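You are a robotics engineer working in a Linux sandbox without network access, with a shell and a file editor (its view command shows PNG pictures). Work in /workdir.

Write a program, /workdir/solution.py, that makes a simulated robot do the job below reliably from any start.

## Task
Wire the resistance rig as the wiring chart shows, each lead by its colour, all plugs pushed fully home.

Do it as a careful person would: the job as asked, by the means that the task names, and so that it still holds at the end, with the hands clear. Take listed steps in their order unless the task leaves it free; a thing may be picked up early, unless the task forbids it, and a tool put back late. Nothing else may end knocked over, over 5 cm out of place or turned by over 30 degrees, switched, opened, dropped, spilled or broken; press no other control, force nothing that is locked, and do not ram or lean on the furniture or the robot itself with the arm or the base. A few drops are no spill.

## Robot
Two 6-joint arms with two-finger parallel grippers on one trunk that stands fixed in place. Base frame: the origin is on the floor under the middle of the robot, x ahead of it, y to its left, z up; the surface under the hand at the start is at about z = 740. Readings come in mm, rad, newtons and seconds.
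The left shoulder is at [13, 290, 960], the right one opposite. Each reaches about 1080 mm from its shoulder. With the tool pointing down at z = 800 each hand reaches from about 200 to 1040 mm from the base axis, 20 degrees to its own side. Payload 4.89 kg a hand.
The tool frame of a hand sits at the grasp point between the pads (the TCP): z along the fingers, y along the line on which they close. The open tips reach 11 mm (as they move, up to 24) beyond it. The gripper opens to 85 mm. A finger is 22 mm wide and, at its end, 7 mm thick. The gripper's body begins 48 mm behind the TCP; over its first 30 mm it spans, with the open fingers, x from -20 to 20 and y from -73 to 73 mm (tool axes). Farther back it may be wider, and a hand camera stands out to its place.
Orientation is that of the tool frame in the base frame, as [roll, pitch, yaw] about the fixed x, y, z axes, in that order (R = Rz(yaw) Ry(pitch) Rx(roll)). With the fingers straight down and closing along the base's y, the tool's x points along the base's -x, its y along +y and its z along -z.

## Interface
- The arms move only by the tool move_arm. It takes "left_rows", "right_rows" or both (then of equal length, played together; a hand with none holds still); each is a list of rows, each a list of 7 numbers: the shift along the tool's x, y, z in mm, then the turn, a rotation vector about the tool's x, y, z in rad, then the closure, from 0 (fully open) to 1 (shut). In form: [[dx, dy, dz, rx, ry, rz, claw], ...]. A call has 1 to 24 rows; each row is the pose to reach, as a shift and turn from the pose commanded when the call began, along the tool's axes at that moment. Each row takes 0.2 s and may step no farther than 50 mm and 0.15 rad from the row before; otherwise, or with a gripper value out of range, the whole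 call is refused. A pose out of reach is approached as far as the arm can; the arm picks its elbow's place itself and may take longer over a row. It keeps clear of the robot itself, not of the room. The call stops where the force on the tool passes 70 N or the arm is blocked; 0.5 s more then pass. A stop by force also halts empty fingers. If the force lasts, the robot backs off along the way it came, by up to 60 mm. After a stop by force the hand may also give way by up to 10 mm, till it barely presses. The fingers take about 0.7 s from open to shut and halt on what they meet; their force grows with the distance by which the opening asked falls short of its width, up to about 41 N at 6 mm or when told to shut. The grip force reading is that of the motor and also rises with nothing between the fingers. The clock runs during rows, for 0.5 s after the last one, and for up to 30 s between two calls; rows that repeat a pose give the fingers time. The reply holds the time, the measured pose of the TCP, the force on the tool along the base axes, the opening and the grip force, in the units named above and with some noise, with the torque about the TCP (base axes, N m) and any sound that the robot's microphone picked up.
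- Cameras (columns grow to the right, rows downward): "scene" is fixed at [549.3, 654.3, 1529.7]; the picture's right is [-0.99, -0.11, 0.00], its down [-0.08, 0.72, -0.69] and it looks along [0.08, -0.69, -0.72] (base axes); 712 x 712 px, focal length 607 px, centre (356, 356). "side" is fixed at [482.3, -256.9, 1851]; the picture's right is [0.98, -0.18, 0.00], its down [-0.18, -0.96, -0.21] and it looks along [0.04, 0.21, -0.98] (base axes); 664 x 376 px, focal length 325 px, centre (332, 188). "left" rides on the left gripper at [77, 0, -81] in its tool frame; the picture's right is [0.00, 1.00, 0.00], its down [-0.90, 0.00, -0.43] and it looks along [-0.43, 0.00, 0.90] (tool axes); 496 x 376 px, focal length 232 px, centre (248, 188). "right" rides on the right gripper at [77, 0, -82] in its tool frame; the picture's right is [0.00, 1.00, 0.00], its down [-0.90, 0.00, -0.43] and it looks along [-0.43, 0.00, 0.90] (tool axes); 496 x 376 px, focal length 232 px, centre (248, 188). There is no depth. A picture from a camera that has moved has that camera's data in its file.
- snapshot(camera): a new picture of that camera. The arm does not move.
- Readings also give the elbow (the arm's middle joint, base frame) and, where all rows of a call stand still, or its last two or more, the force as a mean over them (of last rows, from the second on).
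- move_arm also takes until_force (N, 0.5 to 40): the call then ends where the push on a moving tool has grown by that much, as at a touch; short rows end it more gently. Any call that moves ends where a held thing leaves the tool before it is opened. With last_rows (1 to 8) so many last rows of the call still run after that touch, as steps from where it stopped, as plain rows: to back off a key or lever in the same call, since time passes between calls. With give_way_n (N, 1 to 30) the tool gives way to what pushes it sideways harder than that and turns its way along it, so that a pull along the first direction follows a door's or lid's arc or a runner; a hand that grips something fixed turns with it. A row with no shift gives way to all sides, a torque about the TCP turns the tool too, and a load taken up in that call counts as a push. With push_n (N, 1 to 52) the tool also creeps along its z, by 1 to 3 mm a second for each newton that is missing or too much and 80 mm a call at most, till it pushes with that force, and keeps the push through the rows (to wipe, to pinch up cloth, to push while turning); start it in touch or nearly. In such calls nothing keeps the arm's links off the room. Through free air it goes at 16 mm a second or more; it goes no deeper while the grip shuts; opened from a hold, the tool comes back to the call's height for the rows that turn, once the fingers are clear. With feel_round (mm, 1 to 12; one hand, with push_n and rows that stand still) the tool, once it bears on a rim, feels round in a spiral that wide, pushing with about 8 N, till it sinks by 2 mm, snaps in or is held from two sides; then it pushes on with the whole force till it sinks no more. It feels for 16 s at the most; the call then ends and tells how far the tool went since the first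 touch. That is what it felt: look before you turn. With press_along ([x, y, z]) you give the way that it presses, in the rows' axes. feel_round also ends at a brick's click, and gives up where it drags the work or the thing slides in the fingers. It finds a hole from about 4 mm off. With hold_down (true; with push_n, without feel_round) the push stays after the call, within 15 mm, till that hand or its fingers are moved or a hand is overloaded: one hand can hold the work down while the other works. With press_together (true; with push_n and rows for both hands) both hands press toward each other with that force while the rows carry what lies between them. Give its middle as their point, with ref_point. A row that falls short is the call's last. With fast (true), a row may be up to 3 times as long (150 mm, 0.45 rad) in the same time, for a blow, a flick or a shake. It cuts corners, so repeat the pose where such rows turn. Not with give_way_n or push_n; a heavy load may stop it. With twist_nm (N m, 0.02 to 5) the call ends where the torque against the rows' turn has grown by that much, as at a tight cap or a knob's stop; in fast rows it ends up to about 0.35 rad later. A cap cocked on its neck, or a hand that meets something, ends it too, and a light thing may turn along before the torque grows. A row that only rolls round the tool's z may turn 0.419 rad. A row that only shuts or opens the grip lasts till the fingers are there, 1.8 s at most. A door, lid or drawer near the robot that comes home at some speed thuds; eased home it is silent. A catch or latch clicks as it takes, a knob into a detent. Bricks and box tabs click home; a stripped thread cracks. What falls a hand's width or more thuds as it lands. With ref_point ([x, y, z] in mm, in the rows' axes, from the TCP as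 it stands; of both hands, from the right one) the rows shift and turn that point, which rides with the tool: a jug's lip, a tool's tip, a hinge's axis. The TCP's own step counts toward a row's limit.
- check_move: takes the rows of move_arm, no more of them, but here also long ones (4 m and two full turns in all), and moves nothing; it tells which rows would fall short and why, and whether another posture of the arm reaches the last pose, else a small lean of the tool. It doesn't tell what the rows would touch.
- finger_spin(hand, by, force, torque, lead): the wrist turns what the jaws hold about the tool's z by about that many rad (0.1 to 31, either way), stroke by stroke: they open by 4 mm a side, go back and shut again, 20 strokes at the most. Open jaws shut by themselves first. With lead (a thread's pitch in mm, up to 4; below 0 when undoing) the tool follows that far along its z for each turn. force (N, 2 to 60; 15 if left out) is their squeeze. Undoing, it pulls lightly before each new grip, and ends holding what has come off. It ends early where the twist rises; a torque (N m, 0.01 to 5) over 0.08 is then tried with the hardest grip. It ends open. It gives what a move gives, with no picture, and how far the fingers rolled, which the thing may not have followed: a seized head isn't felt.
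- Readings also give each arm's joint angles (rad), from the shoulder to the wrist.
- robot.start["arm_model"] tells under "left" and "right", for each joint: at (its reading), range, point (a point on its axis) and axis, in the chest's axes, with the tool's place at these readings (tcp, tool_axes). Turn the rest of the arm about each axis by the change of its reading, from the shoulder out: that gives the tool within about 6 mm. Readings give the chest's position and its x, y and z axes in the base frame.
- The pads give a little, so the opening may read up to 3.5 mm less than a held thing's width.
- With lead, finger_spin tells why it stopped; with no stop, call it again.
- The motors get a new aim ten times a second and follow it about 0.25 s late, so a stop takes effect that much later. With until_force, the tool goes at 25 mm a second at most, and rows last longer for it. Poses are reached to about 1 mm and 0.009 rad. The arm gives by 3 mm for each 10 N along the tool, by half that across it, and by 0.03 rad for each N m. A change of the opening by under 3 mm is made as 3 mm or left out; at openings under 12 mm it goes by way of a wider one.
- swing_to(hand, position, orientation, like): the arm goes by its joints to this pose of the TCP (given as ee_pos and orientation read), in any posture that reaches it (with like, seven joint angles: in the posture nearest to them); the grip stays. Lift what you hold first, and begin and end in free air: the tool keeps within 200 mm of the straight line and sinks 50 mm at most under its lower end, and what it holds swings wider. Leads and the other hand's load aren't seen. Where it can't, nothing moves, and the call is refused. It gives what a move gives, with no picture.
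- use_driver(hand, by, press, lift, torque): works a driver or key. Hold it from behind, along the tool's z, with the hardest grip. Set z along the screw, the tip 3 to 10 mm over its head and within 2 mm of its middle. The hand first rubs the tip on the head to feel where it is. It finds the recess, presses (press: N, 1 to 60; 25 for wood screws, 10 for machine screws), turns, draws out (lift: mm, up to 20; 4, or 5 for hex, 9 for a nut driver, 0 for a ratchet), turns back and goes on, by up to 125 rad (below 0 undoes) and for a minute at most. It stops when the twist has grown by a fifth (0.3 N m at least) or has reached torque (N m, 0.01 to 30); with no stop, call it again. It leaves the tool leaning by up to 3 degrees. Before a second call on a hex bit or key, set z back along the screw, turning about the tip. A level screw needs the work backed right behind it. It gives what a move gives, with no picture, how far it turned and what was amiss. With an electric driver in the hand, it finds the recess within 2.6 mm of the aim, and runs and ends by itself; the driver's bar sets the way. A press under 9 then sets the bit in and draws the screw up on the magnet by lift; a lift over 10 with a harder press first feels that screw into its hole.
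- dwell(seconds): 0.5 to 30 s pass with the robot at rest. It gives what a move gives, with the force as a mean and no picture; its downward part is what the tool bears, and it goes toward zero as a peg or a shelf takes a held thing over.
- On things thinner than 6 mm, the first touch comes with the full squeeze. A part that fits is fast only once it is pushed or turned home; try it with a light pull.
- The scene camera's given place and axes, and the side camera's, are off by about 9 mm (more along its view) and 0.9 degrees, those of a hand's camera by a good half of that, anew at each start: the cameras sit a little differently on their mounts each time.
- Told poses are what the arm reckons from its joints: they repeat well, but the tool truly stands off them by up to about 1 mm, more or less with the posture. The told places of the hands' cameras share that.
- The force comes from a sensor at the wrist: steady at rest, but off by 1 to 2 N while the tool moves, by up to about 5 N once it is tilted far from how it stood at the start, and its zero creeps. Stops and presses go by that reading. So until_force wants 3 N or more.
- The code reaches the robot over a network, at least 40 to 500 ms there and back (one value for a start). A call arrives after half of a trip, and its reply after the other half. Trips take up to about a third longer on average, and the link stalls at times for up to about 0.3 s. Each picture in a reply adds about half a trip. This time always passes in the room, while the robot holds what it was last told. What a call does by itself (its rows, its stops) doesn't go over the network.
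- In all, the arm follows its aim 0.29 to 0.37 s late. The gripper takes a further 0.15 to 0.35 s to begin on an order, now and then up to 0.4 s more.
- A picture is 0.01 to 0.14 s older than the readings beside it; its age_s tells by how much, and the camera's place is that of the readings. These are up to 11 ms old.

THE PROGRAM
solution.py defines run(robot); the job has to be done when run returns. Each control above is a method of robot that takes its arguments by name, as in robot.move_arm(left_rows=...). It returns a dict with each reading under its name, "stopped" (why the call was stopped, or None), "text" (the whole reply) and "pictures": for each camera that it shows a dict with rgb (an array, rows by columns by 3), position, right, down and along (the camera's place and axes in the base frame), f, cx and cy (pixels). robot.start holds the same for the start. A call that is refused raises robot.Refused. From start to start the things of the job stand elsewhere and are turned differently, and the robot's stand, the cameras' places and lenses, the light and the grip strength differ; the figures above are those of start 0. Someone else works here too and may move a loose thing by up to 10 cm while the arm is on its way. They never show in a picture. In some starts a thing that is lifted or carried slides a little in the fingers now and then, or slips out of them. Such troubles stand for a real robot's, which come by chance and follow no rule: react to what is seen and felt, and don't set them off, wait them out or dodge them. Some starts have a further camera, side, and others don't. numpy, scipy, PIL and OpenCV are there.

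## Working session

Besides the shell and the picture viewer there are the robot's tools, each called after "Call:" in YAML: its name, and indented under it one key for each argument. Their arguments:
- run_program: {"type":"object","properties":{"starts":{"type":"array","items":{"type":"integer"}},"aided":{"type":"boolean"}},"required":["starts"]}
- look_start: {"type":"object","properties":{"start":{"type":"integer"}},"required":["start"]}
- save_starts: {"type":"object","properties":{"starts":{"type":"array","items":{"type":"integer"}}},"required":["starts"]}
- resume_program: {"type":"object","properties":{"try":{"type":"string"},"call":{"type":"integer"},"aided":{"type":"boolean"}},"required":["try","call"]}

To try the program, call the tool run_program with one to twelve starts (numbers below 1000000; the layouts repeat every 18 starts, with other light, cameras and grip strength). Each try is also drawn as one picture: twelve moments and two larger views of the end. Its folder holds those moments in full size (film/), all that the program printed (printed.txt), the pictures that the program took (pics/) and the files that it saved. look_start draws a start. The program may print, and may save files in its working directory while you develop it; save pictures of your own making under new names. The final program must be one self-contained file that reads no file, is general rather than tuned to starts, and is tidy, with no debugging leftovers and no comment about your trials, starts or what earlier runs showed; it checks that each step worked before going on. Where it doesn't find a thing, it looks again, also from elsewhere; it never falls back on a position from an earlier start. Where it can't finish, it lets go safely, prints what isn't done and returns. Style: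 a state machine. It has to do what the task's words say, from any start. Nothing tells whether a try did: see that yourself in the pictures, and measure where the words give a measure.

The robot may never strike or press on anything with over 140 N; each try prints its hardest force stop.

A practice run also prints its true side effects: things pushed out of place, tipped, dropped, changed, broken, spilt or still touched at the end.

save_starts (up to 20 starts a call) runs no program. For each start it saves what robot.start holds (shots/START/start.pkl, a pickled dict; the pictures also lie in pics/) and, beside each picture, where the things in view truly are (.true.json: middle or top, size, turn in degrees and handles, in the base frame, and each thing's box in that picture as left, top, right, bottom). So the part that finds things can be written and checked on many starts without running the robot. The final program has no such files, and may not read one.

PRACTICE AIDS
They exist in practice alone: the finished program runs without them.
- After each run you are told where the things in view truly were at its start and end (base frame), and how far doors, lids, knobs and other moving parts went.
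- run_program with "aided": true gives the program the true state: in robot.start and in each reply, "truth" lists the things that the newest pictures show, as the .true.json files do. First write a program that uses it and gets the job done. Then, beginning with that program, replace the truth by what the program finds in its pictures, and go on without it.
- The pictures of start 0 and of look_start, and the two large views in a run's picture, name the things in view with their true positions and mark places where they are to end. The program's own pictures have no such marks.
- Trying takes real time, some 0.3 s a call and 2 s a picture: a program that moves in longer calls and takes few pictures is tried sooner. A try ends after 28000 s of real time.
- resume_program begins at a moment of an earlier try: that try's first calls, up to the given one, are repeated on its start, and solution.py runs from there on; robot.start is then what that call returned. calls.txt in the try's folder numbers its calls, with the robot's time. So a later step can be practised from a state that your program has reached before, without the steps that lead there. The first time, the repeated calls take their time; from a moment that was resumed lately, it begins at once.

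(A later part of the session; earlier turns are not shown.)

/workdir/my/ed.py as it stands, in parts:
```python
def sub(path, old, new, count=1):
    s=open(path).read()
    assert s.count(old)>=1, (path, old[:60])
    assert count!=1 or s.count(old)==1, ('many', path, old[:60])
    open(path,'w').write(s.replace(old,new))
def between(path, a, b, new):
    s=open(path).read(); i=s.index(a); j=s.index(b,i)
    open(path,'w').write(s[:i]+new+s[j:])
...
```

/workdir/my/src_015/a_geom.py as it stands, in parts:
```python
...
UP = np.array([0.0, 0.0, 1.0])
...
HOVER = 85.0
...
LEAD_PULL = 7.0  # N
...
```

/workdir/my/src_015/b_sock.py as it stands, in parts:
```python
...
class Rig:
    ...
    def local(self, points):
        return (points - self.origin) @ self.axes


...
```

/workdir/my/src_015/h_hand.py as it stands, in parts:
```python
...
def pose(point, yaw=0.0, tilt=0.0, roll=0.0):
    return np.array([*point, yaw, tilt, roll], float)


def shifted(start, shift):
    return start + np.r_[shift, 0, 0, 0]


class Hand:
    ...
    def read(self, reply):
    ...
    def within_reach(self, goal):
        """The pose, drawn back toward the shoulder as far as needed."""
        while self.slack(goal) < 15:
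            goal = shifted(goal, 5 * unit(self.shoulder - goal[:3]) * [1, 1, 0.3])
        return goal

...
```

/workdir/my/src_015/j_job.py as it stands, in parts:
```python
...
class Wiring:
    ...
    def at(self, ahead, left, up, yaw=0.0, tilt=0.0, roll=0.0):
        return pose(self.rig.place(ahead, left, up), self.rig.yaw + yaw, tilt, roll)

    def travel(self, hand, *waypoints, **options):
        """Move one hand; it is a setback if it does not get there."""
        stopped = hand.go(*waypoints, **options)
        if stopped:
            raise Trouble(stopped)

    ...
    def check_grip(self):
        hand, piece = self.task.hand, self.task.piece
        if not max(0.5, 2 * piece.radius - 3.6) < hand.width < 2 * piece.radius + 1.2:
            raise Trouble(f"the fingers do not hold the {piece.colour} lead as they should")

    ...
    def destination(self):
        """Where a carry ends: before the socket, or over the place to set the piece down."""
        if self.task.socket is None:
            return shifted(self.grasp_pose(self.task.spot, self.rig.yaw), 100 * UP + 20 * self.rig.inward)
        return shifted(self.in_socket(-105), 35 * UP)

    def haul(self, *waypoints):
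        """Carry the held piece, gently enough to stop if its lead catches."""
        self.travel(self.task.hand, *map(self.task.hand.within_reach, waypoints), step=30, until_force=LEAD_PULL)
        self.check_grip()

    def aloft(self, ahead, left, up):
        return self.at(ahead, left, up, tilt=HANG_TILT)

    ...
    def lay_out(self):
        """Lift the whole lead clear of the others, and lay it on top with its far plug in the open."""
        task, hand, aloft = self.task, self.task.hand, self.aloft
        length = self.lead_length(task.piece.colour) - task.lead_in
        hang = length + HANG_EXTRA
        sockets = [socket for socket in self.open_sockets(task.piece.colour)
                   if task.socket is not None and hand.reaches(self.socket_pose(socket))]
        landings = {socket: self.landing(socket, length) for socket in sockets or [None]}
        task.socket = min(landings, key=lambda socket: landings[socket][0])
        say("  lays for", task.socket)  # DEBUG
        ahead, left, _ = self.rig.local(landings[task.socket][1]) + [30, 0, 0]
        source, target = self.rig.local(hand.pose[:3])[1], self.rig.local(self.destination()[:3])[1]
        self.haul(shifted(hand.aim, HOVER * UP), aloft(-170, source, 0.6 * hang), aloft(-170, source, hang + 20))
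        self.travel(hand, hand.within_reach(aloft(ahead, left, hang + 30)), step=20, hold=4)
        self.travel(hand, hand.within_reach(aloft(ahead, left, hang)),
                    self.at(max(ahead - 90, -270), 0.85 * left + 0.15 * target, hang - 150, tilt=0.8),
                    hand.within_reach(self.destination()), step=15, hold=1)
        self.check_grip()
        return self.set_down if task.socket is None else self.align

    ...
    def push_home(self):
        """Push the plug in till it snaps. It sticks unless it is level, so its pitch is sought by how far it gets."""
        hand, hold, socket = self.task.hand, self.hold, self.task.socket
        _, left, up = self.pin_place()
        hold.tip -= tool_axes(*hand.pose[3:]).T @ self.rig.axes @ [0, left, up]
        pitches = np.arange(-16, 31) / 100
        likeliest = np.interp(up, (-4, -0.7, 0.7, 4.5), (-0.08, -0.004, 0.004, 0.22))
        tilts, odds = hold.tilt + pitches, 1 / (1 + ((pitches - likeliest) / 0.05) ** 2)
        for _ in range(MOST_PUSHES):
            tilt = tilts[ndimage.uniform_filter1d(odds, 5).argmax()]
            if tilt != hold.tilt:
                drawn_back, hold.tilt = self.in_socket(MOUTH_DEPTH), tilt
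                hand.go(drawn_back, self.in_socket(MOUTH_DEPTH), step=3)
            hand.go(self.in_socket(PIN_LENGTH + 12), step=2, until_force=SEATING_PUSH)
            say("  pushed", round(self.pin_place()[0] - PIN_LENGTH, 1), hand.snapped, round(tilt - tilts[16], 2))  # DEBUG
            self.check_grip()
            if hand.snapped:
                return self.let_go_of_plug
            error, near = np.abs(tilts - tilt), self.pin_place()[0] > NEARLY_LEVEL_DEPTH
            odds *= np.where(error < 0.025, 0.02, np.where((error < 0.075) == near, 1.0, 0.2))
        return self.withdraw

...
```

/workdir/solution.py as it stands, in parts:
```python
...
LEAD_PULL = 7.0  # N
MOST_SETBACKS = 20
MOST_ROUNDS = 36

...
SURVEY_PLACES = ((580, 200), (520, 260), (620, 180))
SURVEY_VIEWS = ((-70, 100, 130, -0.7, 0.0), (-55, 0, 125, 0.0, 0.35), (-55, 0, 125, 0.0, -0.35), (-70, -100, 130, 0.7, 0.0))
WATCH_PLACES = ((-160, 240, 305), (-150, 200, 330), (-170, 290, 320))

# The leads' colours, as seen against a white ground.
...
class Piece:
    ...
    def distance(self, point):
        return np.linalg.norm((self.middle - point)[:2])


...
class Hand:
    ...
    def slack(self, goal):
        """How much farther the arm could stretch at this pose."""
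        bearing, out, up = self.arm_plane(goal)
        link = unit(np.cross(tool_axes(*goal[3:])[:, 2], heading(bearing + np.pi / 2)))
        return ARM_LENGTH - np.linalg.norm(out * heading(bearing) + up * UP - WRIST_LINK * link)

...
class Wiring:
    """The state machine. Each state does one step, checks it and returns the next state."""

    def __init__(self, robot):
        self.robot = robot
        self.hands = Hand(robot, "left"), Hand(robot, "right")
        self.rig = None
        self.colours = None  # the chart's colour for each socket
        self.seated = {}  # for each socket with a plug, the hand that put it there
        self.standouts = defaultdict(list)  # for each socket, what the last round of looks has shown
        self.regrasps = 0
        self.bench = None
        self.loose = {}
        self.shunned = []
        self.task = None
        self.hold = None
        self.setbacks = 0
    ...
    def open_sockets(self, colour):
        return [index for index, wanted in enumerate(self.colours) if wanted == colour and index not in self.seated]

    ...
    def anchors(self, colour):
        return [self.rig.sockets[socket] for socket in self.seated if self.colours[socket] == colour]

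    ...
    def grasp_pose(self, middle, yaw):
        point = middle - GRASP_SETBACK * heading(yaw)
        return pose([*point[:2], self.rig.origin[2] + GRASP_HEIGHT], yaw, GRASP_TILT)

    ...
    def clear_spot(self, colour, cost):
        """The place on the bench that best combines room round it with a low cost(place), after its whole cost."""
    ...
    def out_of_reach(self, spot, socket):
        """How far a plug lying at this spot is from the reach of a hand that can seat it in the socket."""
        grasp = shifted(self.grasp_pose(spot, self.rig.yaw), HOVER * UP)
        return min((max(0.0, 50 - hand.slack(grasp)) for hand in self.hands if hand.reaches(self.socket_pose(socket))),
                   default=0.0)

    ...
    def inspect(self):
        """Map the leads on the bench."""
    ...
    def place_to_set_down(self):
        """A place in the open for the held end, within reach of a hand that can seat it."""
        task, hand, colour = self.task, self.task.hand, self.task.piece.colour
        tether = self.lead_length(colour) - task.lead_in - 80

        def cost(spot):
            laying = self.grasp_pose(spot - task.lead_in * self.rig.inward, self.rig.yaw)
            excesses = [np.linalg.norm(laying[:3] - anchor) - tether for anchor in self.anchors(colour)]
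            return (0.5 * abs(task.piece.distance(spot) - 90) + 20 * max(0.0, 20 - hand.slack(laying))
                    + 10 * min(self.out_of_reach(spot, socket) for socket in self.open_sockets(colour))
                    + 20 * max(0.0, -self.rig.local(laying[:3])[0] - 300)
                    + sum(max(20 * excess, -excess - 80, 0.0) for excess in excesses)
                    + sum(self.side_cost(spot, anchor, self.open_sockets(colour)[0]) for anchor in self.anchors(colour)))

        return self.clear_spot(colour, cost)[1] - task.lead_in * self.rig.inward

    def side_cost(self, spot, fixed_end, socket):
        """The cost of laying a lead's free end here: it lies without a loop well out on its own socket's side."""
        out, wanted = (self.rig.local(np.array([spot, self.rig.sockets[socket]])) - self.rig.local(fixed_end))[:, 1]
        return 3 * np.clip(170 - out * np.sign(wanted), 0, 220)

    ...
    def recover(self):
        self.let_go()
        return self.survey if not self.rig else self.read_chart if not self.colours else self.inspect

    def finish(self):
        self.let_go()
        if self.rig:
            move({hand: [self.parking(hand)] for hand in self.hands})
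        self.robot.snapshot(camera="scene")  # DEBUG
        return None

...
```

View /workdir/my/a.png

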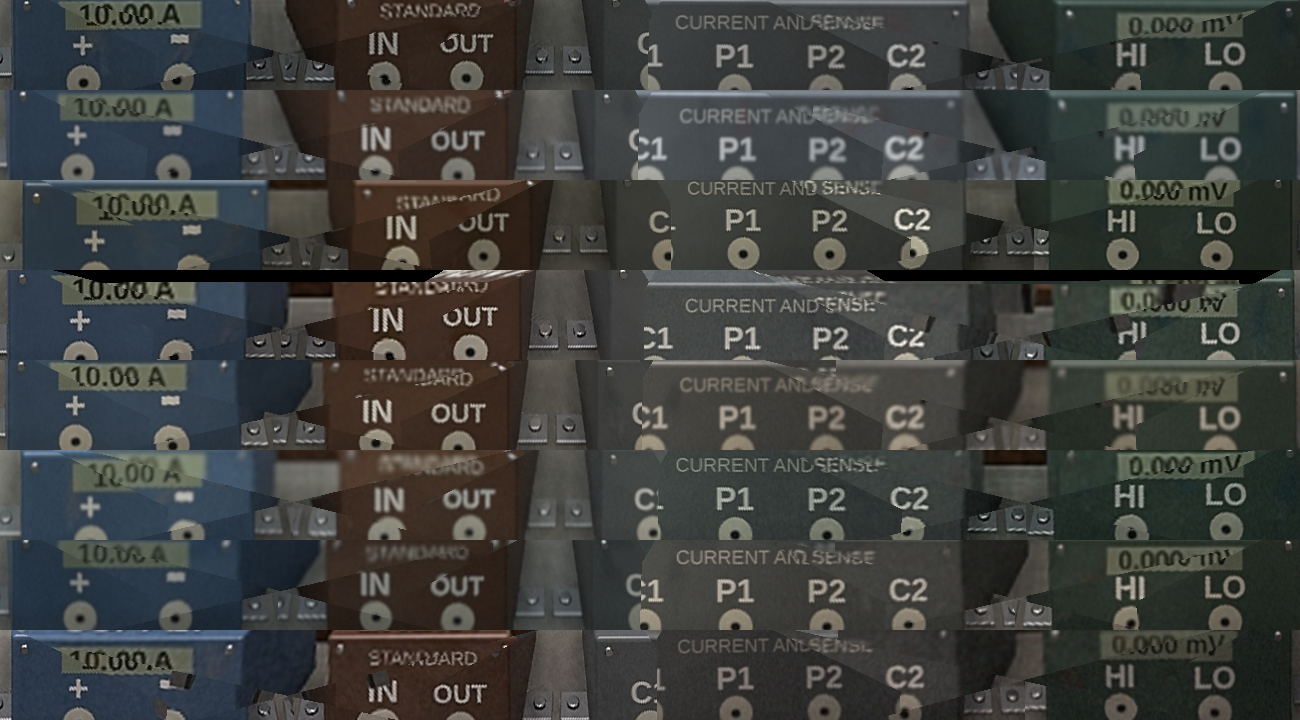

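```bash
cd /workdir && cat > my/hov.py <<'E'
import sys,glob,cv2,numpy as np,re
# show the camera picture taken at the hover of given rounds: RUN_startS:round
ims=[]
for a in sys.argv[1:]:
    d,r=a.split(':');d='/workdir/runs/'+d;r=int(r)
    L=open(d+'/log.txt').read().split('\n');n=0;t=None;side=None
    for l in L:
        if l.startswith('  loose'):n+=1
        if l.startswith('   .'):last=float(l.split()[1])
        if n==r and l.startswith('== approach'):side=eval(l[12:])[0]
        if n==r and l.startswith('  hover'):t=last;print(a,l[:130])
    C=open(d+'/calls.txt').read().split('\n')
    best=None
    for l in C:
        m=re.match(r'\s*(\d+)\D+?([\d.]+)',l)
        if m and 'snapshot' in l and float(m[2])>=t-0.05 and best is None:best=int(m[1])
    f=[f for f in sorted(glob.glob(d+f'/pics/*_{side}.png')) if int(f.split('/')[-1].split('_')[0])>=best-0][0]
    im=cv2.imread(f)[20:290,110:386];cv2.putText(im,a[4:],(2,12),0,0.45,(0,0,255));ims.append(im)
while len(ims)%4:ims.append(ims[0]*0)
cv2.imwrite('/workdir/my/a.png',cv2.resize(np.vstack([np.hstack(ims[i:i+4]) for i in range(0,len(ims),4)]),None,fx=1.3,fy=1.3))
E
sed -n 20,24p runs/016_start29/calls.txt | cut -c1-120; python3 my/hov.py 016_start29:7 016_start19:7 016_start27:7 016_start30:8 015_start16:6 015_start16:9 015_start6:9 016_start21:8
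```

```text
20 32.1 s snapshot
21 32.2 s snapshot
22 37.9 s move_arm
23 38.0 s snapshot
24 39.6 s move_arm
016_start29:7   hover [613.5 156.5 746.4] -0.115 moved [ 0.4 -0.3  0. ] crowd 24.0 score 0.95679027
016_start19:7   hover [ 673.6 -193.   747.4] -0.339 moved [-0.1  0.3  0. ] crowd 0.0 score 0.94593
016_start27:7   hover [571.3 -84.1 746.9] -0.465 moved [-0.2  0.3  0. ] crowd 0.0 score 0.91527975
016_start30:8   hover [ 586.4 -276.2  747.7] -0.4 moved [ 0.4 -0.1  0. ] crowd 0.0 score 0.9078761
015_start16:6   hover [693.3 -49.1 747.6] 0.24 moved [0.7 0.4 0. ] crowd 0.0 score 0.9701648
015_start16:9   hover [661.3 174.4 747.6] -0.053 moved [ 1.2 -0.   0. ] crowd 0.0 score 0.9320877
015_start6:9   hover [570.5 156.5 747.4] -0.038 moved [-1.7 -0.8  0. ] crowd 0.0 score 0.8377647
016_start21:8   hover [ 464.2 -283.9  742.3] 2.325 moved [ 1.8  0.9 -4.5] crowd 0.0 score 0.0
016_start21:8   hover [ 456.7 -289.8  742.3] 2.279 moved [-7.4 -5.9  0. ] crowd 0.0 score 0.0
```

View /workdir/my/a.png

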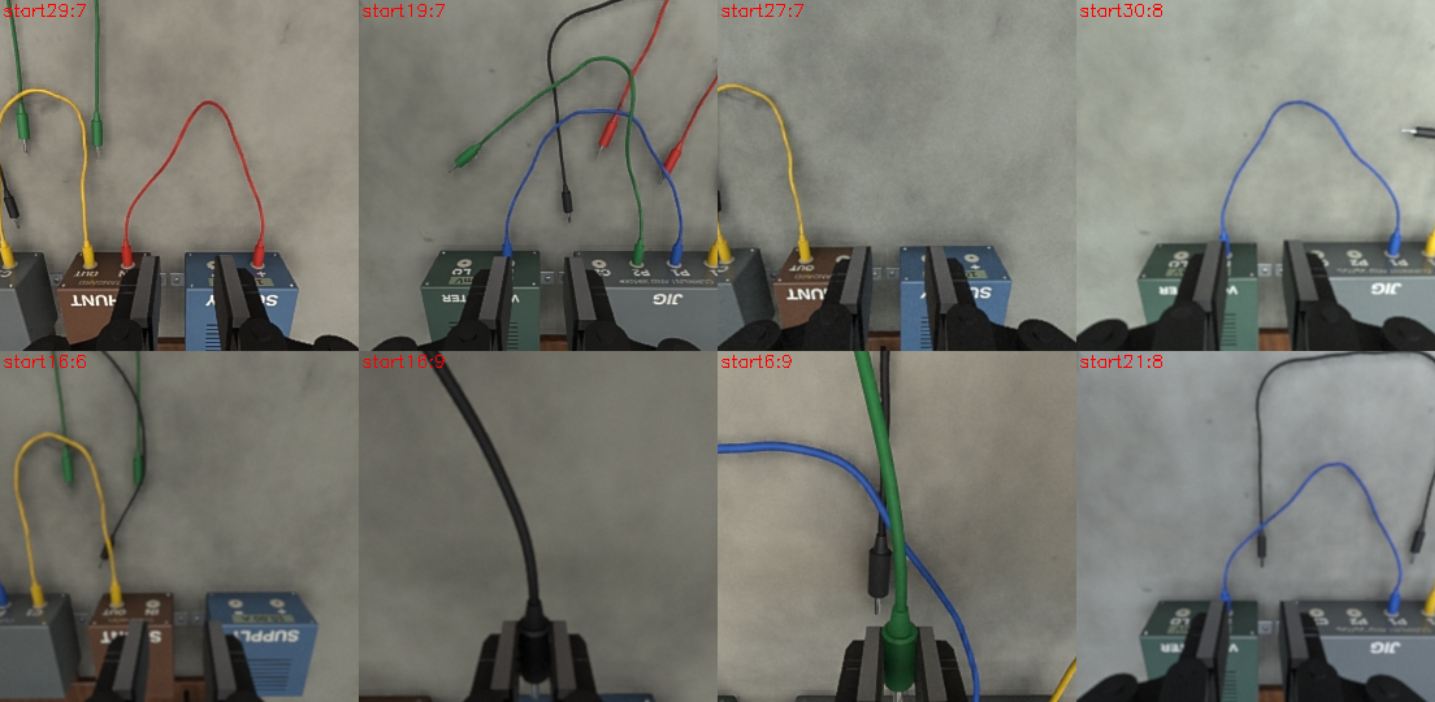

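```bash
cd /workdir/my && cat ed.py && cat > e2.py <<'E'
from ed import *
sub(J,'''        """Carry the held piece, gently enough to stop if its lead catches."""
        self.travel(self.task.hand, *map(self.task.hand.within_reach, waypoints), step=30, until_force=LEAD_PULL)
        self.check_grip()
''','''        """Carry the held piece, gently enough to stop if its lead catches."""
        for waypoint in waypoints:
            self.travel(self.task.hand, self.task.hand.within_reach(waypoint), step=30, until_force=LEAD_PULL)
            self.check_grip()
''')
sub(J,'''        source, target = self.rig.local(hand.pose[:3])[1], self.rig.local(self.destination()[:3])[1]
        self.haul(shifted(hand.aim, HOVER * UP), aloft(-170, source, 0.6 * hang), aloft(-170, source, hang + 20))
''','''        (depth, source, _), target = self.rig.local(hand.pose[:3]), self.rig.local(self.destination()[:3])[1]
        # Drawing the plug toward the rig lets a seated lead that lies across its tail slide off.
        drawn = max(depth, min(depth + 80, -75))
        self.haul(shifted(hand.aim, HOVER * UP + (drawn - depth) * self.rig.inward),
                  self.at(min(drawn, -75), source, 0.45 * hang, tilt=0.65), aloft(-120, source, 0.7 * hang),
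                  aloft(-170, source, hang + 20))
''')
sub(J,'''            tilt = tilts[ndimage.uniform_filter1d(odds, 5).argmax()]
''','''            tilt = tilts[ndimage.uniform_filter1d(odds, 3).argmax()]
''')
sub(J,'''            odds *= np.where(error < 0.025, 0.02, np.where((error < 0.075) == near, 1.0, 0.2))
''','''            odds *= (1 - 0.95 * np.exp(-(error / 0.025) ** 4)) * np.where((error < 0.075) == near, 1.0, 0.2)
''')
E
python3 e2.py; cd ..; python3 - <<'E'
import numpy as np
from scipy import ndimage
for lo,hi in((-0.04,0.02),(-0.02,0.02),(-0.01,0.01)):
  for name,w,upd in(('old',5,lambda e,n:np.where(e<0.025,0.02,np.where((e<0.075)==n,1,.2))),('new',3,lambda e,n:(1-0.95*np.exp(-(e/0.025)**4))*np.where((e<0.075)==n,1,.2))):
    res=[]
    for true in np.arange(-0.125,0.2,0.02):
        p=np.arange(-16,31)/100;odds=1/(1+(p/0.05)**2)
        for k in range(1,12):
            t=p[ndimage.uniform_filter1d(odds,w).argmax()]
            if lo<=t-true<=hi:break
            odds=odds*upd(np.abs(p-t),abs(t-true)<0.07)
        res.append(k)
    print(lo,hi,name,res)
E
```

```text
def sub(path, old, new, count=1):
    s=open(path).read()
    assert s.count(old)>=1, (path, old[:60])
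    assert count!=1 or s.count(old)==1, ('many', path, old[:60])
    open(path,'w').write(s.replace(old,new))
def between(path, a, b, new):
    s=open(path).read(); i=s.index(a); j=s.index(b,i)
    open(path,'w').write(s[:i]+new+s[j:])
A,B,C,D,H,J=['/workdir/src/'+n for n in 'a_geom.py b_sock.py c_chart.py d_plug.py h_hand.py j_job.py'.split()]
-0.04 0.02 old [3, 2, 2, 2, 2, 2, 1, 1, 1, 3, 4, 3, 3, 3, 5, 6, 4]
-0.04 0.02 new [3, 2, 2, 4, 2, 2, 1, 1, 1, 3, 3, 3, 3, 4, 4, 4, 4]
-0.02 0.02 old [11, 2, 2, 2, 2, 11, 1, 1, 3, 3, 11, 3, 3, 5, 5, 11, 4]
-0.02 0.02 new [3, 2, 2, 4, 2, 2, 1, 1, 3, 3, 3, 3, 4, 4, 5, 4, 4]
-0.01 0.01 old [11, 2, 11, 11, 2, 11, 1, 7, 8, 3, 11, 3, 11, 11, 5, 11, 4]
-0.01 0.01 new [3, 5, 2, 4, 2, 4, 1, 6, 5, 3, 6, 3, 8, 4, 5, 4, 7]
```

```bash
cd /workdir && cat my/build.py && python3 my/build.py final && awk 'length>120{print FILENAME": "FNR": "length}' solution.py; python3 -m pyflakes solution.py 2>&1 | head; python3 - <<'E'
import re,ast
s=open('/workdir/solution.py').read()
t=ast.parse(s)
names=set()
for n in ast.walk(t):
    if isinstance(n,(ast.FunctionDef,ast.ClassDef)):names.add(n.name)
    if isinstance(n,ast.Name) and isinstance(n.ctx,ast.Store):names.add(n.id)
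    if isinstance(n,ast.Attribute) and isinstance(n.ctx,ast.Store):names.add(n.attr)
    if isinstance(n,ast.arg):names.add(n.arg)
print([n for n in names if len(re.findall(r'\b'+n+r'\b',s))<2])
E
head -12 solution.py; ls src
```

```text
import glob,sys,re
s=''.join(open(f).read() for f in sorted(glob.glob('/workdir/src/*.py')))
if len(sys.argv)>1:
    s=''.join(l for l in s.splitlines(True) if not l.rstrip().endswith('# DEBUG')).rstrip()+'\n'
open('/workdir/solution.py','w').write(s)
compile(s,'solution.py','exec');print(len(s.splitlines()),'lines')
1184 lines
solution.py: 68: 124
solution.py: 924: 121
python3.13: No module named pyflakes
[]
from collections import defaultdict
from dataclasses import dataclass
from functools import lru_cache

import cv2
import numpy as np
from scipy import ndimage
from scipy.optimize import least_squares
from scipy.spatial import ConvexHull
from scipy.spatial.transform import Rotation
from scipy.special import expit

a_geom.py
b_sock.py
c_chart.py
d_plug.py
h_hand.py
j_job.py
z_debug.py
```

```bash
cd /workdir/my && cat > e3.py <<'E'
from ed import *
sub(A,'from collections import defaultdict\n','''"""Wire the resistance rig as its chart shows.

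The hands' cameras find the sockets, read the chart and map the leads on the bench. Each lead is lifted clear of the
others by one plug and laid on top of them, and both its plugs are pushed in till they snap. At the end every plug
is looked at and pressed once more. The steps are the states of the class Wiring.
"""
from collections import defaultdict
''')
sub(A,'''SURVEY_VIEWS = ((-70, 100, 130, -0.7, 0.0), (-55, 0, 125, 0.0, 0.35), (-55, 0, 125, 0.0, -0.35), (-70, -100, 130, 0.7, 0.0))
''','''SURVEY_VIEWS = ((-70, 100, 130, -0.7, 0.0), (-55, 0, 125, 0.0, 0.35),
                (-55, 0, 125, 0.0, -0.35), (-70, -100, 130, 0.7, 0.0))
''')
sub(A,'MOST_SETBACKS = 20\nMOST_ROUNDS = 36','MOST_SETBACKS = 30\nMOST_ROUNDS = 50')
between(J,'        def cost(spot):\n            laying =','        return self.clear_spot(colour, cost)[1]','''        anchors, sockets = self.anchors(colour), self.open_sockets(colour)

        def cost(spot):
            laying = self.grasp_pose(spot - task.lead_in * self.rig.inward, self.rig.yaw)
            excesses = [np.linalg.norm(laying[:3] - anchor) - tether for anchor in anchors]
            return (0.5 * abs(task.piece.distance(spot) - 90) + 20 * max(0.0, 20 - hand.slack(laying))
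                    + 10 * min(self.out_of_reach(spot, socket) for socket in sockets)
                    + 20 * max(0.0, -self.rig.local(laying[:3])[0] - 300)
                    + sum(max(20 * excess, -excess - 80, 0.0) for excess in excesses)
                    + sum(self.side_cost(spot, anchor, sockets[0]) for anchor in anchors))

''')
sub(J,'- task.lead_in - 80\n\n        anchors','- task.lead_in - 80\n        anchors')
sub(J,'''    """The state machine. Each state does one step, checks it and returns the next state."""
''','''    """The state machine. Each state does one step, checks it and returns the next state.

    survey > read_chart > inspect
    inspect > choose > approach > grasp > lay_out or carry > align > enter > push_home > let_go_of_plug > inspect
    A piece that has to be taken anew goes by (withdraw >) put_aside > carry > set_down > inspect.
    With all plugs in: inspect > verify <> press_again, then finish. Any trouble leads to recover.
    """
''')
E
python3 e3.py; cd ..; python3 my/build.py final && awk 'length>120{print FILENAME": "FNR": "length}' solution.py; python3 my/build.py
```

```text
1198 lines
1244 lines
```

Call:
run_program:
  starts: [37,45,47,48,52,42,39,44,33,35,38,46]

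```text
start 37: the program ran to its end; ended at 889 s after 413 calls; force stops 0; side effects: none; picture: runs/017_start37/film.png
truly, at the start (base frame, mm): red patch lead middle [569.0, -104.0, 744.0]; red banana plug middle [711.0, -110.0, 746.0], turned -109.0 degrees; red banana plug middle [673.0, -190.0, 746.0], turned -114.0 degrees; yellow patch lead middle [584.0, 211.0, 743.0]; yellow banana plug middle [719.0, 247.0, 746.0], turned -95.0 degrees; yellow banana plug middle [710.0, 147.0, 747.0], turned -99.0 degrees; black patch lead middle [601.0, -157.0, 742.0]; black banana plug middle [732.0, -31.0, 746.0], turned -86.0 degrees; black banana plug middle [768.0, -238.0, 746.0], turned -81.0 degrees; blue patch lead middle [599.0, -445.0, 743.0]; blue banana plug middle [711.0, -363.0, 746.0], turned -73.0 degrees; blue banana plug middle [738.0, -449.0, 746.0], turned -73.0 degrees; green patch lead middle [638.0, 111.0, 743.0]; green banana plug middle [743.0, 202.0, 746.0], turned -73.0 degrees; green banana plug middle [777.0, 116.0, 746.0], turned -69.0 degrees
truly, at the end (base frame, mm): red patch lead middle [730.0, 214.0, 755.0]; red banana plug middle [834.0, 126.0, 776.0], turned -90.0 degrees; red banana plug middle [834.0, 305.0, 776.0], turned -90.0 degrees; yellow patch lead middle [708.0, 27.0, 772.0]; yellow banana plug middle [834.0, -37.0, 776.0], turned -90.0 degrees; yellow banana plug middle [834.0, 74.0, 776.0], turned 90.0 degrees; black patch lead middle [731.0, 24.0, 755.0]; black banana plug middle [834.0, 245.0, 776.0], turned -90.0 degrees; black banana plug middle [834.0, -193.0, 776.0], turned -90.0 degrees; blue patch lead middle [714.0, -204.0, 755.0]; blue banana plug middle [834.0, -89.0,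 776.0], turned -90.0 degrees; blue banana plug middle [834.0, -320.0, 776.0], turned -90.0 degrees; green patch lead middle [736.0, -252.0, 771.0]; green banana plug middle [834.0, -380.0, 776.0], turned 91.0 degrees; green banana plug middle [834.0, -141.0, 776.0], turned -89.0 degrees
The green plug does not go home; it is taken out to be grasped anew.
lay_out: stopped in row 7 (right hand): the force on the tool changed by as much as was asked; the commanded pose now lies on the row's line, as far along as the tool got
approach: the black lead is not where it was seen
carry: stopped in row 4 (left hand): the held thing left the tool; the commanded pose is now the measured one
The rig is wired as the chart shows, and all plugs are home.

start 45: the program ran to its end; ended at 781 s after 334 calls; force stops 0; side effects: none; picture: runs/017_start45/film.png
truly, at the start (base frame, mm): red patch lead middle [476.0, 15.0, 744.0]; red banana plug middle [613.0, -7.0, 746.0], turned -116.0 degrees; red banana plug middle [570.0, -85.0, 746.0], turned -119.0 degrees; yellow patch lead middle [499.0, 279.0, 743.0]; yellow banana plug middle [630.0, 327.0, 746.0], turned -89.0 degrees; yellow banana plug middle [631.0, 236.0, 746.0], turned -89.0 degrees; black patch lead middle [505.0, -27.0, 742.0]; black banana plug middle [671.0, 51.0, 746.0], turned -100.0 degrees; black banana plug middle [635.0, -156.0, 746.0], turned -100.0 degrees; blue patch lead middle [580.0, -400.0, 743.0]; blue banana plug middle [664.0, -289.0, 746.0], turned -56.0 degrees; blue banana plug middle [714.0, -364.0, 746.0], turned -56.0 degrees; green patch lead middle [489.0, 205.0, 743.0]; green banana plug middle [603.0, 285.0, 746.0], turned -74.0 degrees; green banana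 plug middle [628.0, 199.0, 746.0], turned -74.0 degrees
truly, at the end (base frame, mm): red patch lead middle [609.0, 314.0, 755.0]; red banana plug middle [734.0, 405.0, 776.0], turned -90.0 degrees; red banana plug middle [734.0, 226.0, 776.0], turned -90.0 degrees; yellow patch lead middle [605.0, 121.0, 754.0]; yellow banana plug middle [734.0, 174.0, 776.0], turned -90.0 degrees; yellow banana plug middle [734.0, 63.0, 776.0], turned -90.0 degrees; black patch lead middle [625.0, 124.0, 759.0]; black banana plug middle [734.0, 345.0, 776.0], turned -90.0 degrees; black banana plug middle [734.0, -93.0, 776.0], turned -90.0 degrees; blue patch lead middle [614.0, -105.0, 755.0]; blue banana plug middle [734.0, 11.0, 776.0], turned -90.0 degrees; blue banana plug middle [734.0, -220.0, 776.0], turned -90.0 degrees; green patch lead middle [621.0, -168.0, 765.0]; green banana plug middle [734.0, -280.0, 776.0], turned 91.0 degrees; green banana plug middle [734.0, -41.0, 776.0], turned -90.0 degrees
The rig is wired as the chart shows, and all plugs are home.

start 47: the program ran to its end; ended at 866 s after 387 calls; force stops 0; side effects: none; picture: runs/017_start47/film.png
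truly, at the start (base frame, mm): red patch lead middle [504.0, -21.0, 743.0]; red banana plug middle [634.0, 29.0, 746.0], turned -88.0 degrees; red banana plug middle [637.0, -61.0, 746.0], turned -88.0 degrees; yellow patch lead middle [510.0, 456.0, 742.0]; yellow banana plug middle [648.0, 466.0, 746.0], turned -105.0 degrees; yellow banana plug middle [625.0, 379.0, 746.0], turned -105.0 degrees; black patch lead middle [582.0, 2.0, 742.0]; black banana plug middle [724.0, 118.0, 746.0], turned -86.0 degrees; black banana plug middle [740.0, -91.0, 746.0], turned -86.0 degrees; blue patch lead middle [526.0, -257.0, 743.0]; blue banana plug middle [652.0, -200.0, 746.0], turned -85.0 degrees; blue banana plug middle [661.0, -290.0, 746.0], turned -85.0 degrees; green patch lead middle [491.0, 215.0, 742.0]; green banana plug middle [626.0, 246.0, 746.0], turned -96.0 degrees; green banana plug middle [617.0, 157.0, 746.0], turned -96.0 degrees
truly, at the end (base frame, mm): red patch lead middle [662.0, 375.0, 765.0]; red banana plug middle [784.0, 276.0, 776.0], turned -90.0 degrees; red banana plug middle [784.0, 455.0, 776.0], turned 89.0 degrees; yellow patch lead middle [655.0, 171.0, 755.0]; yellow banana plug middle [784.0, 224.0, 776.0], turned -90.0 degrees; yellow banana plug middle [784.0, 113.0, 776.0], turned -90.0 degrees; black patch lead middle [675.0, 173.0, 762.0]; black banana plug middle [784.0, 395.0, 776.0], turned -90.0 degrees; black banana plug middle [784.0, -43.0, 776.0], turned -90.0 degrees; blue patch lead middle [669.0, -50.0, 767.0]; blue banana plug middle [784.0, -170.0, 776.0], turned -90.0 degrees; blue banana plug middle [784.0, 61.0, 776.0], turned 89.0 degrees; green patch lead middle [685.0, -114.0, 769.0]; green banana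 plug middle [784.0, -230.0, 776.0], turned 92.0 degrees; green banana plug middle [784.0, 9.0, 776.0], turned -90.0 degrees
grasp: the fingers do not hold the green lead as they should
approach: there is no room for the fingers at the black lead
The rig is wired as the chart shows, and all plugs are home.

start 48: the program ran to its end; ended at 872 s after 394 calls; force stops 0; side effects: none; picture: runs/017_start48/film.png
truly, at the start (base frame, mm): red patch lead middle [537.0, -292.0, 744.0]; red banana plug middle [675.0, -269.0, 746.0], turned -98.0 degrees; red banana plug middle [659.0, -358.0, 746.0], turned -98.0 degrees; yellow patch lead middle [446.0, 193.0, 742.0]; yellow banana plug middle [560.0, 273.0, 746.0], turned -74.0 degrees; yellow banana plug middle [584.0, 187.0, 746.0], turned -74.0 degrees; black patch lead middle [501.0, -137.0, 743.0]; black banana plug middle [644.0, -11.0, 746.0], turned -83.0 degrees; black banana plug middle [653.0, -213.0, 746.0], turned -79.0 degrees; blue patch lead middle [451.0, -375.0, 742.0]; blue banana plug middle [578.0, -318.0, 746.0], turned -87.0 degrees; blue banana plug middle [586.0, -409.0, 746.0], turned -86.0 degrees; green patch lead middle [417.0, -25.0, 741.0]; green banana plug middle [542.0, 42.0, 746.0], turned -83.0 degrees; green banana plug middle [552.0, -60.0, 746.0], turned -81.0 degrees
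truly, at the end (base frame, mm): red patch lead middle [630.0, 165.0, 756.0]; red banana plug middle [734.0, 76.0, 776.0], turned -90.0 degrees; red banana plug middle [734.0, 255.0, 776.0], turned -90.0 degrees; yellow patch lead middle [605.0, -29.0, 754.0]; yellow banana plug middle [734.0, 24.0, 776.0], turned -90.0 degrees; yellow banana plug middle [734.0, -87.0, 776.0], turned -90.0 degrees; black patch lead middle [626.0, -19.0, 761.0]; black banana plug middle [734.0, 195.0, 776.0], turned -89.0 degrees; black banana plug middle [734.0, -243.0, 776.0], turned -88.0 degrees; blue patch lead middle [624.0, -265.0, 768.0]; blue banana plug middle [734.0, -370.0, 776.0], turned 91.0 degrees; blue banana plug middle [734.0, -139.0, 776.0], turned -90.0 degrees; green patch lead middle [626.0, -318.0, 769.0]; green banana plug middle [734.0, -430.0, 776.0], turned 92.0 degrees; green banana plug middle [734.0, -191.0, 776.0], turned -90.0 degrees
carry: stopped in row 2 (right hand): the held thing left the tool; the commanded pose is now the measured one
The rig is wired as the chart shows, and all plugs are home.

start 52: the program ran to its end; ended at 876 s after 368 calls; force stops 0; side effects: none; picture: runs/017_start52/film.png
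truly, at the start (base frame, mm): red patch lead middle [563.0, -107.0, 742.0]; red banana plug middle [697.0, -49.0, 746.0], turned -76.0 degrees; red banana plug middle [689.0, -127.0, 746.0], turned -80.0 degrees; yellow patch lead middle [561.0, 399.0, 742.0]; yellow banana plug middle [700.0, 403.0, 746.0], turned -107.0 degrees; yellow banana plug middle [673.0, 317.0, 746.0], turned -107.0 degrees; black patch lead middle [591.0, 178.0, 745.0]; black banana plug middle [775.0, 210.0, 746.0], turned -117.0 degrees; black banana plug middle [680.0, 23.0, 746.0], turned -117.0 degrees; blue patch lead middle [610.0, -218.0, 743.0]; blue banana plug middle [745.0, -184.0, 746.0], turned -89.0 degrees; blue banana plug middle [736.0, -273.0, 746.0], turned -95.0 degrees; green patch lead middle [536.0, 224.0, 742.0]; green banana plug middle [670.0, 263.0, 746.0], turned -92.0 degrees; green banana plug middle [666.0, 173.0, 746.0], turned -92.0 degrees
truly, at the end (base frame, mm): red patch lead middle [732.0, 349.0, 771.0]; red banana plug middle [834.0, 276.0, 776.0], turned -90.0 degrees; red banana plug middle [834.0, 455.0, 776.0], turned 90.0 degrees; yellow patch lead middle [705.0, 167.0, 755.0]; yellow banana plug middle [834.0, 224.0, 776.0], turned -90.0 degrees; yellow banana plug middle [834.0, 113.0, 776.0], turned -90.0 degrees; black patch lead middle [727.0, 185.0, 763.0]; black banana plug middle [834.0, -43.0, 776.0], turned 90.0 degrees; black banana plug middle [834.0, 395.0, 776.0], turned 90.0 degrees; blue patch lead middle [715.0, -53.0, 760.0]; blue banana plug middle [834.0, 61.0, 776.0], turned -90.0 degrees; blue banana plug middle [834.0, -170.0, 776.0], turned -90.0 degrees; green patch lead middle [721.0, -118.0, 767.0]; green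 banana plug middle [834.0, -230.0, 776.0], turned 91.0 degrees; green banana plug middle [834.0, 9.0, 776.0], turned -90.0 degrees
The rig is wired as the chart shows, and all plugs are home.

start 42: the program ran to its end; ended at 717 s after 336 calls; force stops 0; side effects: none; picture: runs/017_start42/film.png
truly, at the start (base frame, mm): red patch lead middle [459.0, -173.0, 743.0]; red banana plug middle [580.0, -105.0, 746.0], turned -80.0 degrees; red banana plug middle [597.0, -194.0, 746.0], turned -80.0 degrees; yellow patch lead middle [440.0, 324.0, 743.0]; yellow banana plug middle [536.0, 424.0, 746.0], turned -63.0 degrees; yellow banana plug middle [578.0, 344.0, 746.0], turned -63.0 degrees; black patch lead middle [421.0, 53.0, 742.0]; black banana plug middle [574.0, 157.0, 746.0], turned -88.0 degrees; black banana plug middle [570.0, -53.0, 746.0], turned -90.0 degrees; blue patch lead middle [500.0, -310.0, 743.0]; blue banana plug middle [638.0, -291.0, 746.0], turned -101.0 degrees; blue banana plug middle [621.0, -379.0, 746.0], turned -101.0 degrees; green patch lead middle [424.0, 114.0, 744.0]; green banana plug middle [515.0, 212.0, 746.0], turned -70.0 degrees; green banana plug middle [576.0, 109.0, 746.0], turned -73.0 degrees
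truly, at the end (base frame, mm): red patch lead middle [581.0, 316.0, 754.0]; red banana plug middle [684.0, 226.0, 776.0], turned -90.0 degrees; red banana plug middle [684.0, 405.0, 776.0], turned -90.0 degrees; yellow patch lead middle [555.0, 115.0, 754.0]; yellow banana plug middle [684.0, 174.0, 776.0], turned -90.0 degrees; yellow banana plug middle [684.0, 63.0, 776.0], turned -90.0 degrees; black patch lead middle [575.0, 124.0, 758.0]; black banana plug middle [684.0, 345.0, 776.0], turned -90.0 degrees; black banana plug middle [684.0, -93.0, 776.0], turned -90.0 degrees; blue patch lead middle [564.0, -102.0, 755.0]; blue banana plug middle [684.0, 11.0, 776.0], turned -90.0 degrees; blue banana plug middle [684.0, -220.0, 776.0], turned -90.0 degrees; green patch lead middle [649.0, -156.0, 791.0]; green banana plug middle [684.0, -280.0, 776.0], turned 91.0 degrees; green banana plug middle [684.0, -41.0, 776.0], turned -90.0 degrees
The rig is wired as the chart shows, and all plugs are home.

start 39: the program ran to its end; ended at 722 s after 337 calls; force stops 0; side effects: none; picture: runs/017_start39/film.png
truly, at the start (base frame, mm): red patch lead middle [486.0, -194.0, 743.0]; red banana plug middle [616.0, -146.0, 746.0], turned -89.0 degrees; red banana plug middle [618.0, -236.0, 746.0], turned -89.0 degrees; yellow patch lead middle [444.0, 272.0, 743.0]; yellow banana plug middle [582.0, 287.0, 746.0], turned -103.0 degrees; yellow banana plug middle [562.0, 199.0, 746.0], turned -103.0 degrees; black patch lead middle [458.0, -219.0, 742.0]; black banana plug middle [606.0, -110.0, 746.0], turned -89.0 degrees; black banana plug middle [611.0, -320.0, 746.0], turned -89.0 degrees; blue patch lead middle [487.0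, -497.0, 743.0]; blue banana plug middle [614.0, -442.0, 746.0], turned -85.0 degrees; blue banana plug middle [621.0, -531.0, 746.0], turned -85.0 degrees; green patch lead middle [461.0, 137.0, 743.0]; green banana plug middle [600.0, 136.0, 746.0], turned -109.0 degrees; green banana plug middle [570.0, 51.0, 746.0], turned -109.0 degrees
truly, at the end (base frame, mm): red patch lead middle [559.0, 164.0, 755.0]; red banana plug middle [684.0, 255.0, 776.0], turned -90.0 degrees; red banana plug middle [684.0, 76.0, 776.0], turned -90.0 degrees; yellow patch lead middle [555.0, -29.0, 754.0]; yellow banana plug middle [684.0, 24.0, 776.0], turned -90.0 degrees; yellow banana plug middle [684.0, -87.0, 776.0], turned -90.0 degrees; black patch lead middle [574.0, -26.0, 759.0]; black banana plug middle [684.0, 195.0, 776.0], turned -90.0 degrees; black banana plug middle [684.0, -243.0, 776.0], turned -90.0 degrees; blue patch lead middle [564.0, -255.0, 756.0]; blue banana plug middle [684.0, -139.0, 776.0], turned -90.0 degrees; blue banana plug middle [684.0, -370.0, 776.0], turned -90.0 degrees; green patch lead middle [569.0, -317.0, 763.0]; green banana plug middle [684.0, -430.0, 776.0], turned 91.0 degrees; green banana plug middle [684.0, -191.0, 776.0], turned -90.0 degrees
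The rig is wired as the chart shows, and all plugs are home.

start 44: the program ran to its end; ended at 747 s after 352 calls; force stops 0; side effects: none; picture: runs/017_start44/film.png
truly, at the start (base frame, mm): red patch lead middle [642.0, -162.0, 743.0]; red banana plug middle [757.0, -103.0, 746.0], turned -84.0 degrees; red banana plug middle [786.0, -184.0, 746.0], turned -85.0 degrees; yellow patch lead middle [696.0, 286.0, 743.0]; yellow banana plug middle [826.0, 334.0, 746.0], turned -89.0 degrees; yellow banana plug middle [828.0, 244.0, 746.0], turned -89.0 degrees; black patch lead middle [652.0, 0.0, 742.0]; black banana plug middle [763.0, 148.0, 746.0], turned -70.0 degrees; black banana plug middle [825.0, -50.0, 746.0], turned -76.0 degrees; blue patch lead middle [698.0, -338.0, 743.0]; blue banana plug middle [831.0, -299.0, 746.0], turned -92.0 degrees; blue banana plug middle [827.0, -389.0, 746.0], turned -92.0 degrees; green patch lead middle [710.0, 228.0, 743.0]; green banana plug middle [836.0, 285.0, 746.0], turned -84.0 degrees; green banana plug middle [845.0, 195.0, 746.0], turned -84.0 degrees
truly, at the end (base frame, mm): red patch lead middle [780.0, 295.0, 772.0]; red banana plug middle [884.0, 226.0, 776.0], turned -90.0 degrees; red banana plug middle [884.0, 405.0, 776.0], turned 89.0 degrees; yellow patch lead middle [755.0, 116.0, 754.0]; yellow banana plug middle [884.0, 174.0, 776.0], turned -90.0 degrees; yellow banana plug middle [884.0, 63.0, 776.0], turned -90.0 degrees; black patch lead middle [776.0, 136.0, 760.0]; black banana plug middle [884.0, 344.0, 776.0], turned -90.0 degrees; black banana plug middle [884.0, -93.0, 776.0], turned -90.0 degrees; blue patch lead middle [767.0, -96.0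, 756.0]; blue banana plug middle [884.0, -220.0, 776.0], turned -90.0 degrees; blue banana plug middle [884.0, 11.0, 776.0], turned 90.0 degrees; green patch lead middle [766.0, -156.0, 757.0]; green banana plug middle [884.0, -41.0, 776.0], turned -90.0 degrees; green banana plug middle [884.0, -280.0, 776.0], turned -90.0 degrees
The rig is wired as the chart shows, and all plugs are home.

start 33: the program ran to its end; ended at 768 s after 356 calls; force stops 0; side effects: none; picture: runs/017_start33/film.png
truly, at the start (base frame, mm): red patch lead middle [649.0, -190.0, 745.0]; red banana plug middle [766.0, -117.0, 746.0], turned -75.0 degrees; red banana plug middle [789.0, -206.0, 747.0], turned -79.0 degrees; yellow patch lead middle [596.0, 219.0, 743.0]; yellow banana plug middle [729.0, 257.0, 746.0], turned -94.0 degrees; yellow banana plug middle [726.0, 184.0, 746.0], turned -86.0 degrees; black patch lead middle [660.0, -140.0, 742.0]; black banana plug middle [721.0, 33.0, 746.0], turned -55.0 degrees; black banana plug middle [843.0, -138.0, 746.0], turned -54.0 degrees; blue patch lead middle [643.0, -354.0, 743.0]; blue banana plug middle [782.0, -362.0, 746.0], turned -112.0 degrees; blue banana plug middle [748.0, -446.0, 746.0], turned -112.0 degrees; green patch lead middle [691.0, 205.0, 743.0]; green banana plug middle [827.0, 232.0, 746.0], turned -96.0 degrees; green banana plug middle [816.0, 143.0, 746.0], turned -97.0 degrees
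truly, at the end (base frame, mm): red patch lead middle [762.0, 225.0, 766.0]; red banana plug middle [884.0, 126.0, 776.0], turned -90.0 degrees; red banana plug middle [884.0, 305.0, 776.0], turned 90.0 degrees; yellow patch lead middle [759.0, 4.0, 772.0]; yellow banana plug middle [884.0, -38.0, 776.0], turned 91.0 degrees; yellow banana plug middle [884.0, 73.0, 776.0], turned -89.0 degrees; black patch lead middle [779.0, 17.0, 758.0]; black banana plug middle [884.0, 245.0, 776.0], turned -90.0 degrees; black banana plug middle [884.0, -193.0, 776.0], turned -90.0 degrees; blue patch lead middle [767.0, -199.0, 758.0]; blue banana plug middle [884.0, -320.0, 776.0], turned -90.0 degrees; blue banana plug middle [884.0, -89.0, 776.0], turned 90.0 degrees; green patch lead middle [792.0, -259.0, 760.0]; green banana plug middle [884.0, -380.0, 776.0], turned -90.0 degrees; green banana plug middle [884.0, -141.0, 776.0], turned -90.0 degrees
The rig is wired as the chart shows, and all plugs are home.

start 35: the program ran to its end; ended at 862 s after 412 calls; force stops 0; side effects: none; picture: runs/017_start35/film.png
truly, at the start (base frame, mm): red patch lead middle [503.0, -193.0, 743.0]; red banana plug middle [641.0, -203.0, 746.0], turned -113.0 degrees; red banana plug middle [606.0, -286.0, 746.0], turned -113.0 degrees; yellow patch lead middle [452.0, 323.0, 743.0]; yellow banana plug middle [591.0, 327.0, 746.0], turned -107.0 degrees; yellow banana plug middle [564.0, 241.0, 746.0], turned -107.0 degrees; black patch lead middle [467.0, -1.0, 743.0]; black banana plug middle [582.0, 141.0, 746.0], turned -75.0 degrees; black banana plug middle [643.0, -59.0, 746.0], turned -74.0 degrees; blue patch lead middle [501.0, -450.0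, 743.0]; blue banana plug middle [607.0, -360.0, 746.0], turned -68.0 degrees; blue banana plug middle [640.0, -444.0, 746.0], turned -68.0 degrees; green patch lead middle [481.0, 48.0, 744.0]; green banana plug middle [606.0, 78.0, 746.0], turned -97.0 degrees; green banana plug middle [616.0, -16.0, 746.0], turned -101.0 degrees
truly, at the end (base frame, mm): red patch lead middle [565.0, 231.0, 767.0]; red banana plug middle [684.0, 305.0, 776.0], turned -90.0 degrees; red banana plug middle [684.0, 126.0, 776.0], turned 90.0 degrees; yellow patch lead middle [556.0, 14.0, 753.0]; yellow banana plug middle [684.0, 74.0, 776.0], turned -90.0 degrees; yellow banana plug middle [684.0, -37.0, 776.0], turned -90.0 degrees; black patch lead middle [579.0, 28.0, 759.0]; black banana plug middle [684.0, -193.0, 776.0], turned 90.0 degrees; black banana plug middle [684.0, 245.0, 776.0], turned 87.0 degrees; blue patch lead middle [564.0, -202.0, 755.0]; blue banana plug middle [684.0, -89.0, 776.0], turned -90.0 degrees; blue banana plug middle [684.0, -320.0, 776.0], turned -90.0 degrees; green patch lead middle [571.0, -271.0, 768.0]; green banana plug middle [684.0, -380.0, 776.0], turned 91.0 degrees; green banana plug middle [684.0, -141.0, 776.0], turned -90.0 degrees
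lay_out: stopped in row 2 (right hand): the force on the tool changed by as much as was asked; the commanded pose now lies on the row's line, as far along as the tool got
grasp: the fingers came down on something
grasp: the fingers came down on something
approach: there is no room for the fingers at the red lead
The rig is wired as the chart shows, and all plugs are home.

start 38: the program ran to its end; ended at 845 s after 387 calls; force stops 0; side effects: none; picture: runs/017_start38/film.png
truly, at the start (base frame, mm): red patch lead middle [587.0, -122.0, 743.0]; red banana plug middle [717.0, -73.0, 746.0], turned -88.0 degrees; red banana plug middle [719.0, -163.0, 746.0], turned -88.0 degrees; yellow patch lead middle [597.0, 528.0, 743.0]; yellow banana plug middle [734.0, 506.0, 746.0], turned -118.0 degrees; yellow banana plug middle [691.0, 426.0, 746.0], turned -118.0 degrees; black patch lead middle [563.0, 162.0, 742.0]; black banana plug middle [745.0, 187.0, 746.0], turned -117.0 degrees; black banana plug middle [649.0, 0.0, 746.0], turned -117.0 degrees; blue patch lead middle [540.0, -248.0, 743.0]; blue banana plug middle [677.0, -224.0, 746.0], turned -99.0 degrees; blue banana plug middle [663.0, -313.0, 746.0], turned -99.0 degrees; green patch lead middle [490.0, 261.0, 742.0]; green banana plug middle [629.0, 256.0, 746.0], turned -110.0 degrees; green banana plug middle [598.0, 173.0, 747.0], turned -111.0 degrees
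truly, at the end (base frame, mm): red patch lead middle [680.0, 365.0, 756.0]; red banana plug middle [784.0, 276.0, 776.0], turned -90.0 degrees; red banana plug middle [784.0, 455.0, 776.0], turned -90.0 degrees; yellow patch lead middle [656.0, 169.0, 754.0]; yellow banana plug middle [784.0, 224.0, 776.0], turned -90.0 degrees; yellow banana plug middle [784.0, 113.0, 776.0], turned -90.0 degrees; black patch lead middle [679.0, 190.0, 761.0]; black banana plug middle [784.0, 395.0, 776.0], turned -90.0 degrees; black banana plug middle [784.0, -43.0, 776.0], turned -91.0 degrees; blue patch lead middle [664.0, -54.0, 756.0]; blue banana plug middle [784.0, 61.0, 776.0], turned -90.0 degrees; blue banana plug middle [784.0, -170.0, 776.0], turned -90.0 degrees; green patch lead middle [670.0, -118.0, 766.0]; green banana plug middle [784.0, 9.0, 776.0], turned 90.0 degrees; green banana plug middle [784.0, -230.0, 776.0], turned -89.0 degrees
The green plug does not go home; it is taken out to be grasped anew.
approach: there is no room for the fingers at the black lead
The rig is wired as the chart shows, and all plugs are home.

start 46: the program ran to its end; ended at 898 s after 383 calls; force stops 0; side effects: none; picture: runs/017_start46/film.png
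truly, at the start (base frame, mm): red patch lead middle [544.0, -118.0, 743.0]; red banana plug middle [660.0, -43.0, 746.0], turned -82.0 degrees; red banana plug middle [682.0, -132.0, 746.0], turned -77.0 degrees; yellow patch lead middle [413.0, 306.0, 740.0]; yellow banana plug middle [533.0, 374.0, 746.0], turned -79.0 degrees; yellow banana plug middle [550.0, 287.0, 746.0], turned -79.0 degrees; black patch lead middle [497.0, 42.0, 743.0]; black banana plug middle [669.0, 114.0, 746.0], turned -102.0 degrees; black banana plug middle [616.0, -100.0, 746.0], turned -103.0 degrees; blue patch lead middle [539.0, -306.0, 743.0]; blue banana plug middle [640.0, -211.0, 746.0], turned -66.0 degrees; blue banana plug middle [677.0, -293.0, 746.0], turned -66.0 degrees; green patch lead middle [512.0, 256.0, 743.0]; green banana plug middle [650.0, 253.0, 746.0], turned -111.0 degrees; green banana plug middle [617.0, 169.0, 746.0], turned -111.0 degrees
truly, at the end (base frame, mm): red patch lead middle [620.0, 378.0, 768.0]; red banana plug middle [734.0, 276.0, 776.0], turned -90.0 degrees; red banana plug middle [734.0, 455.0, 776.0], turned 88.0 degrees; yellow patch lead middle [606.0, 161.0, 755.0]; yellow banana plug middle [734.0, 224.0, 776.0], turned -90.0 degrees; yellow banana plug middle [734.0, 113.0, 776.0], turned -90.0 degrees; black patch lead middle [625.0, 172.0, 762.0]; black banana plug middle [734.0, 395.0, 776.0], turned -90.0 degrees; black banana plug middle [734.0, -43.0, 776.0], turned -90.0 degrees; blue patch lead middle [621.0, -58.0, 771.0]; blue banana plug middle [734.0, -170.0, 776.0], turned -90.0 degrees; blue banana plug middle [734.0, 61.0, 776.0], turned 89.0 degrees; green patch lead middle [618.0, -103.0, 755.0]; green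 banana plug middle [734.0, 9.0, 776.0], turned -90.0 degrees; green banana plug middle [734.0, -230.0, 776.0], turned -90.0 degrees
carry: stopped in row 4 (left hand): the held thing left the tool; the commanded pose is now the measured one
The rig is wired as the chart shows, and all plugs are home.
```

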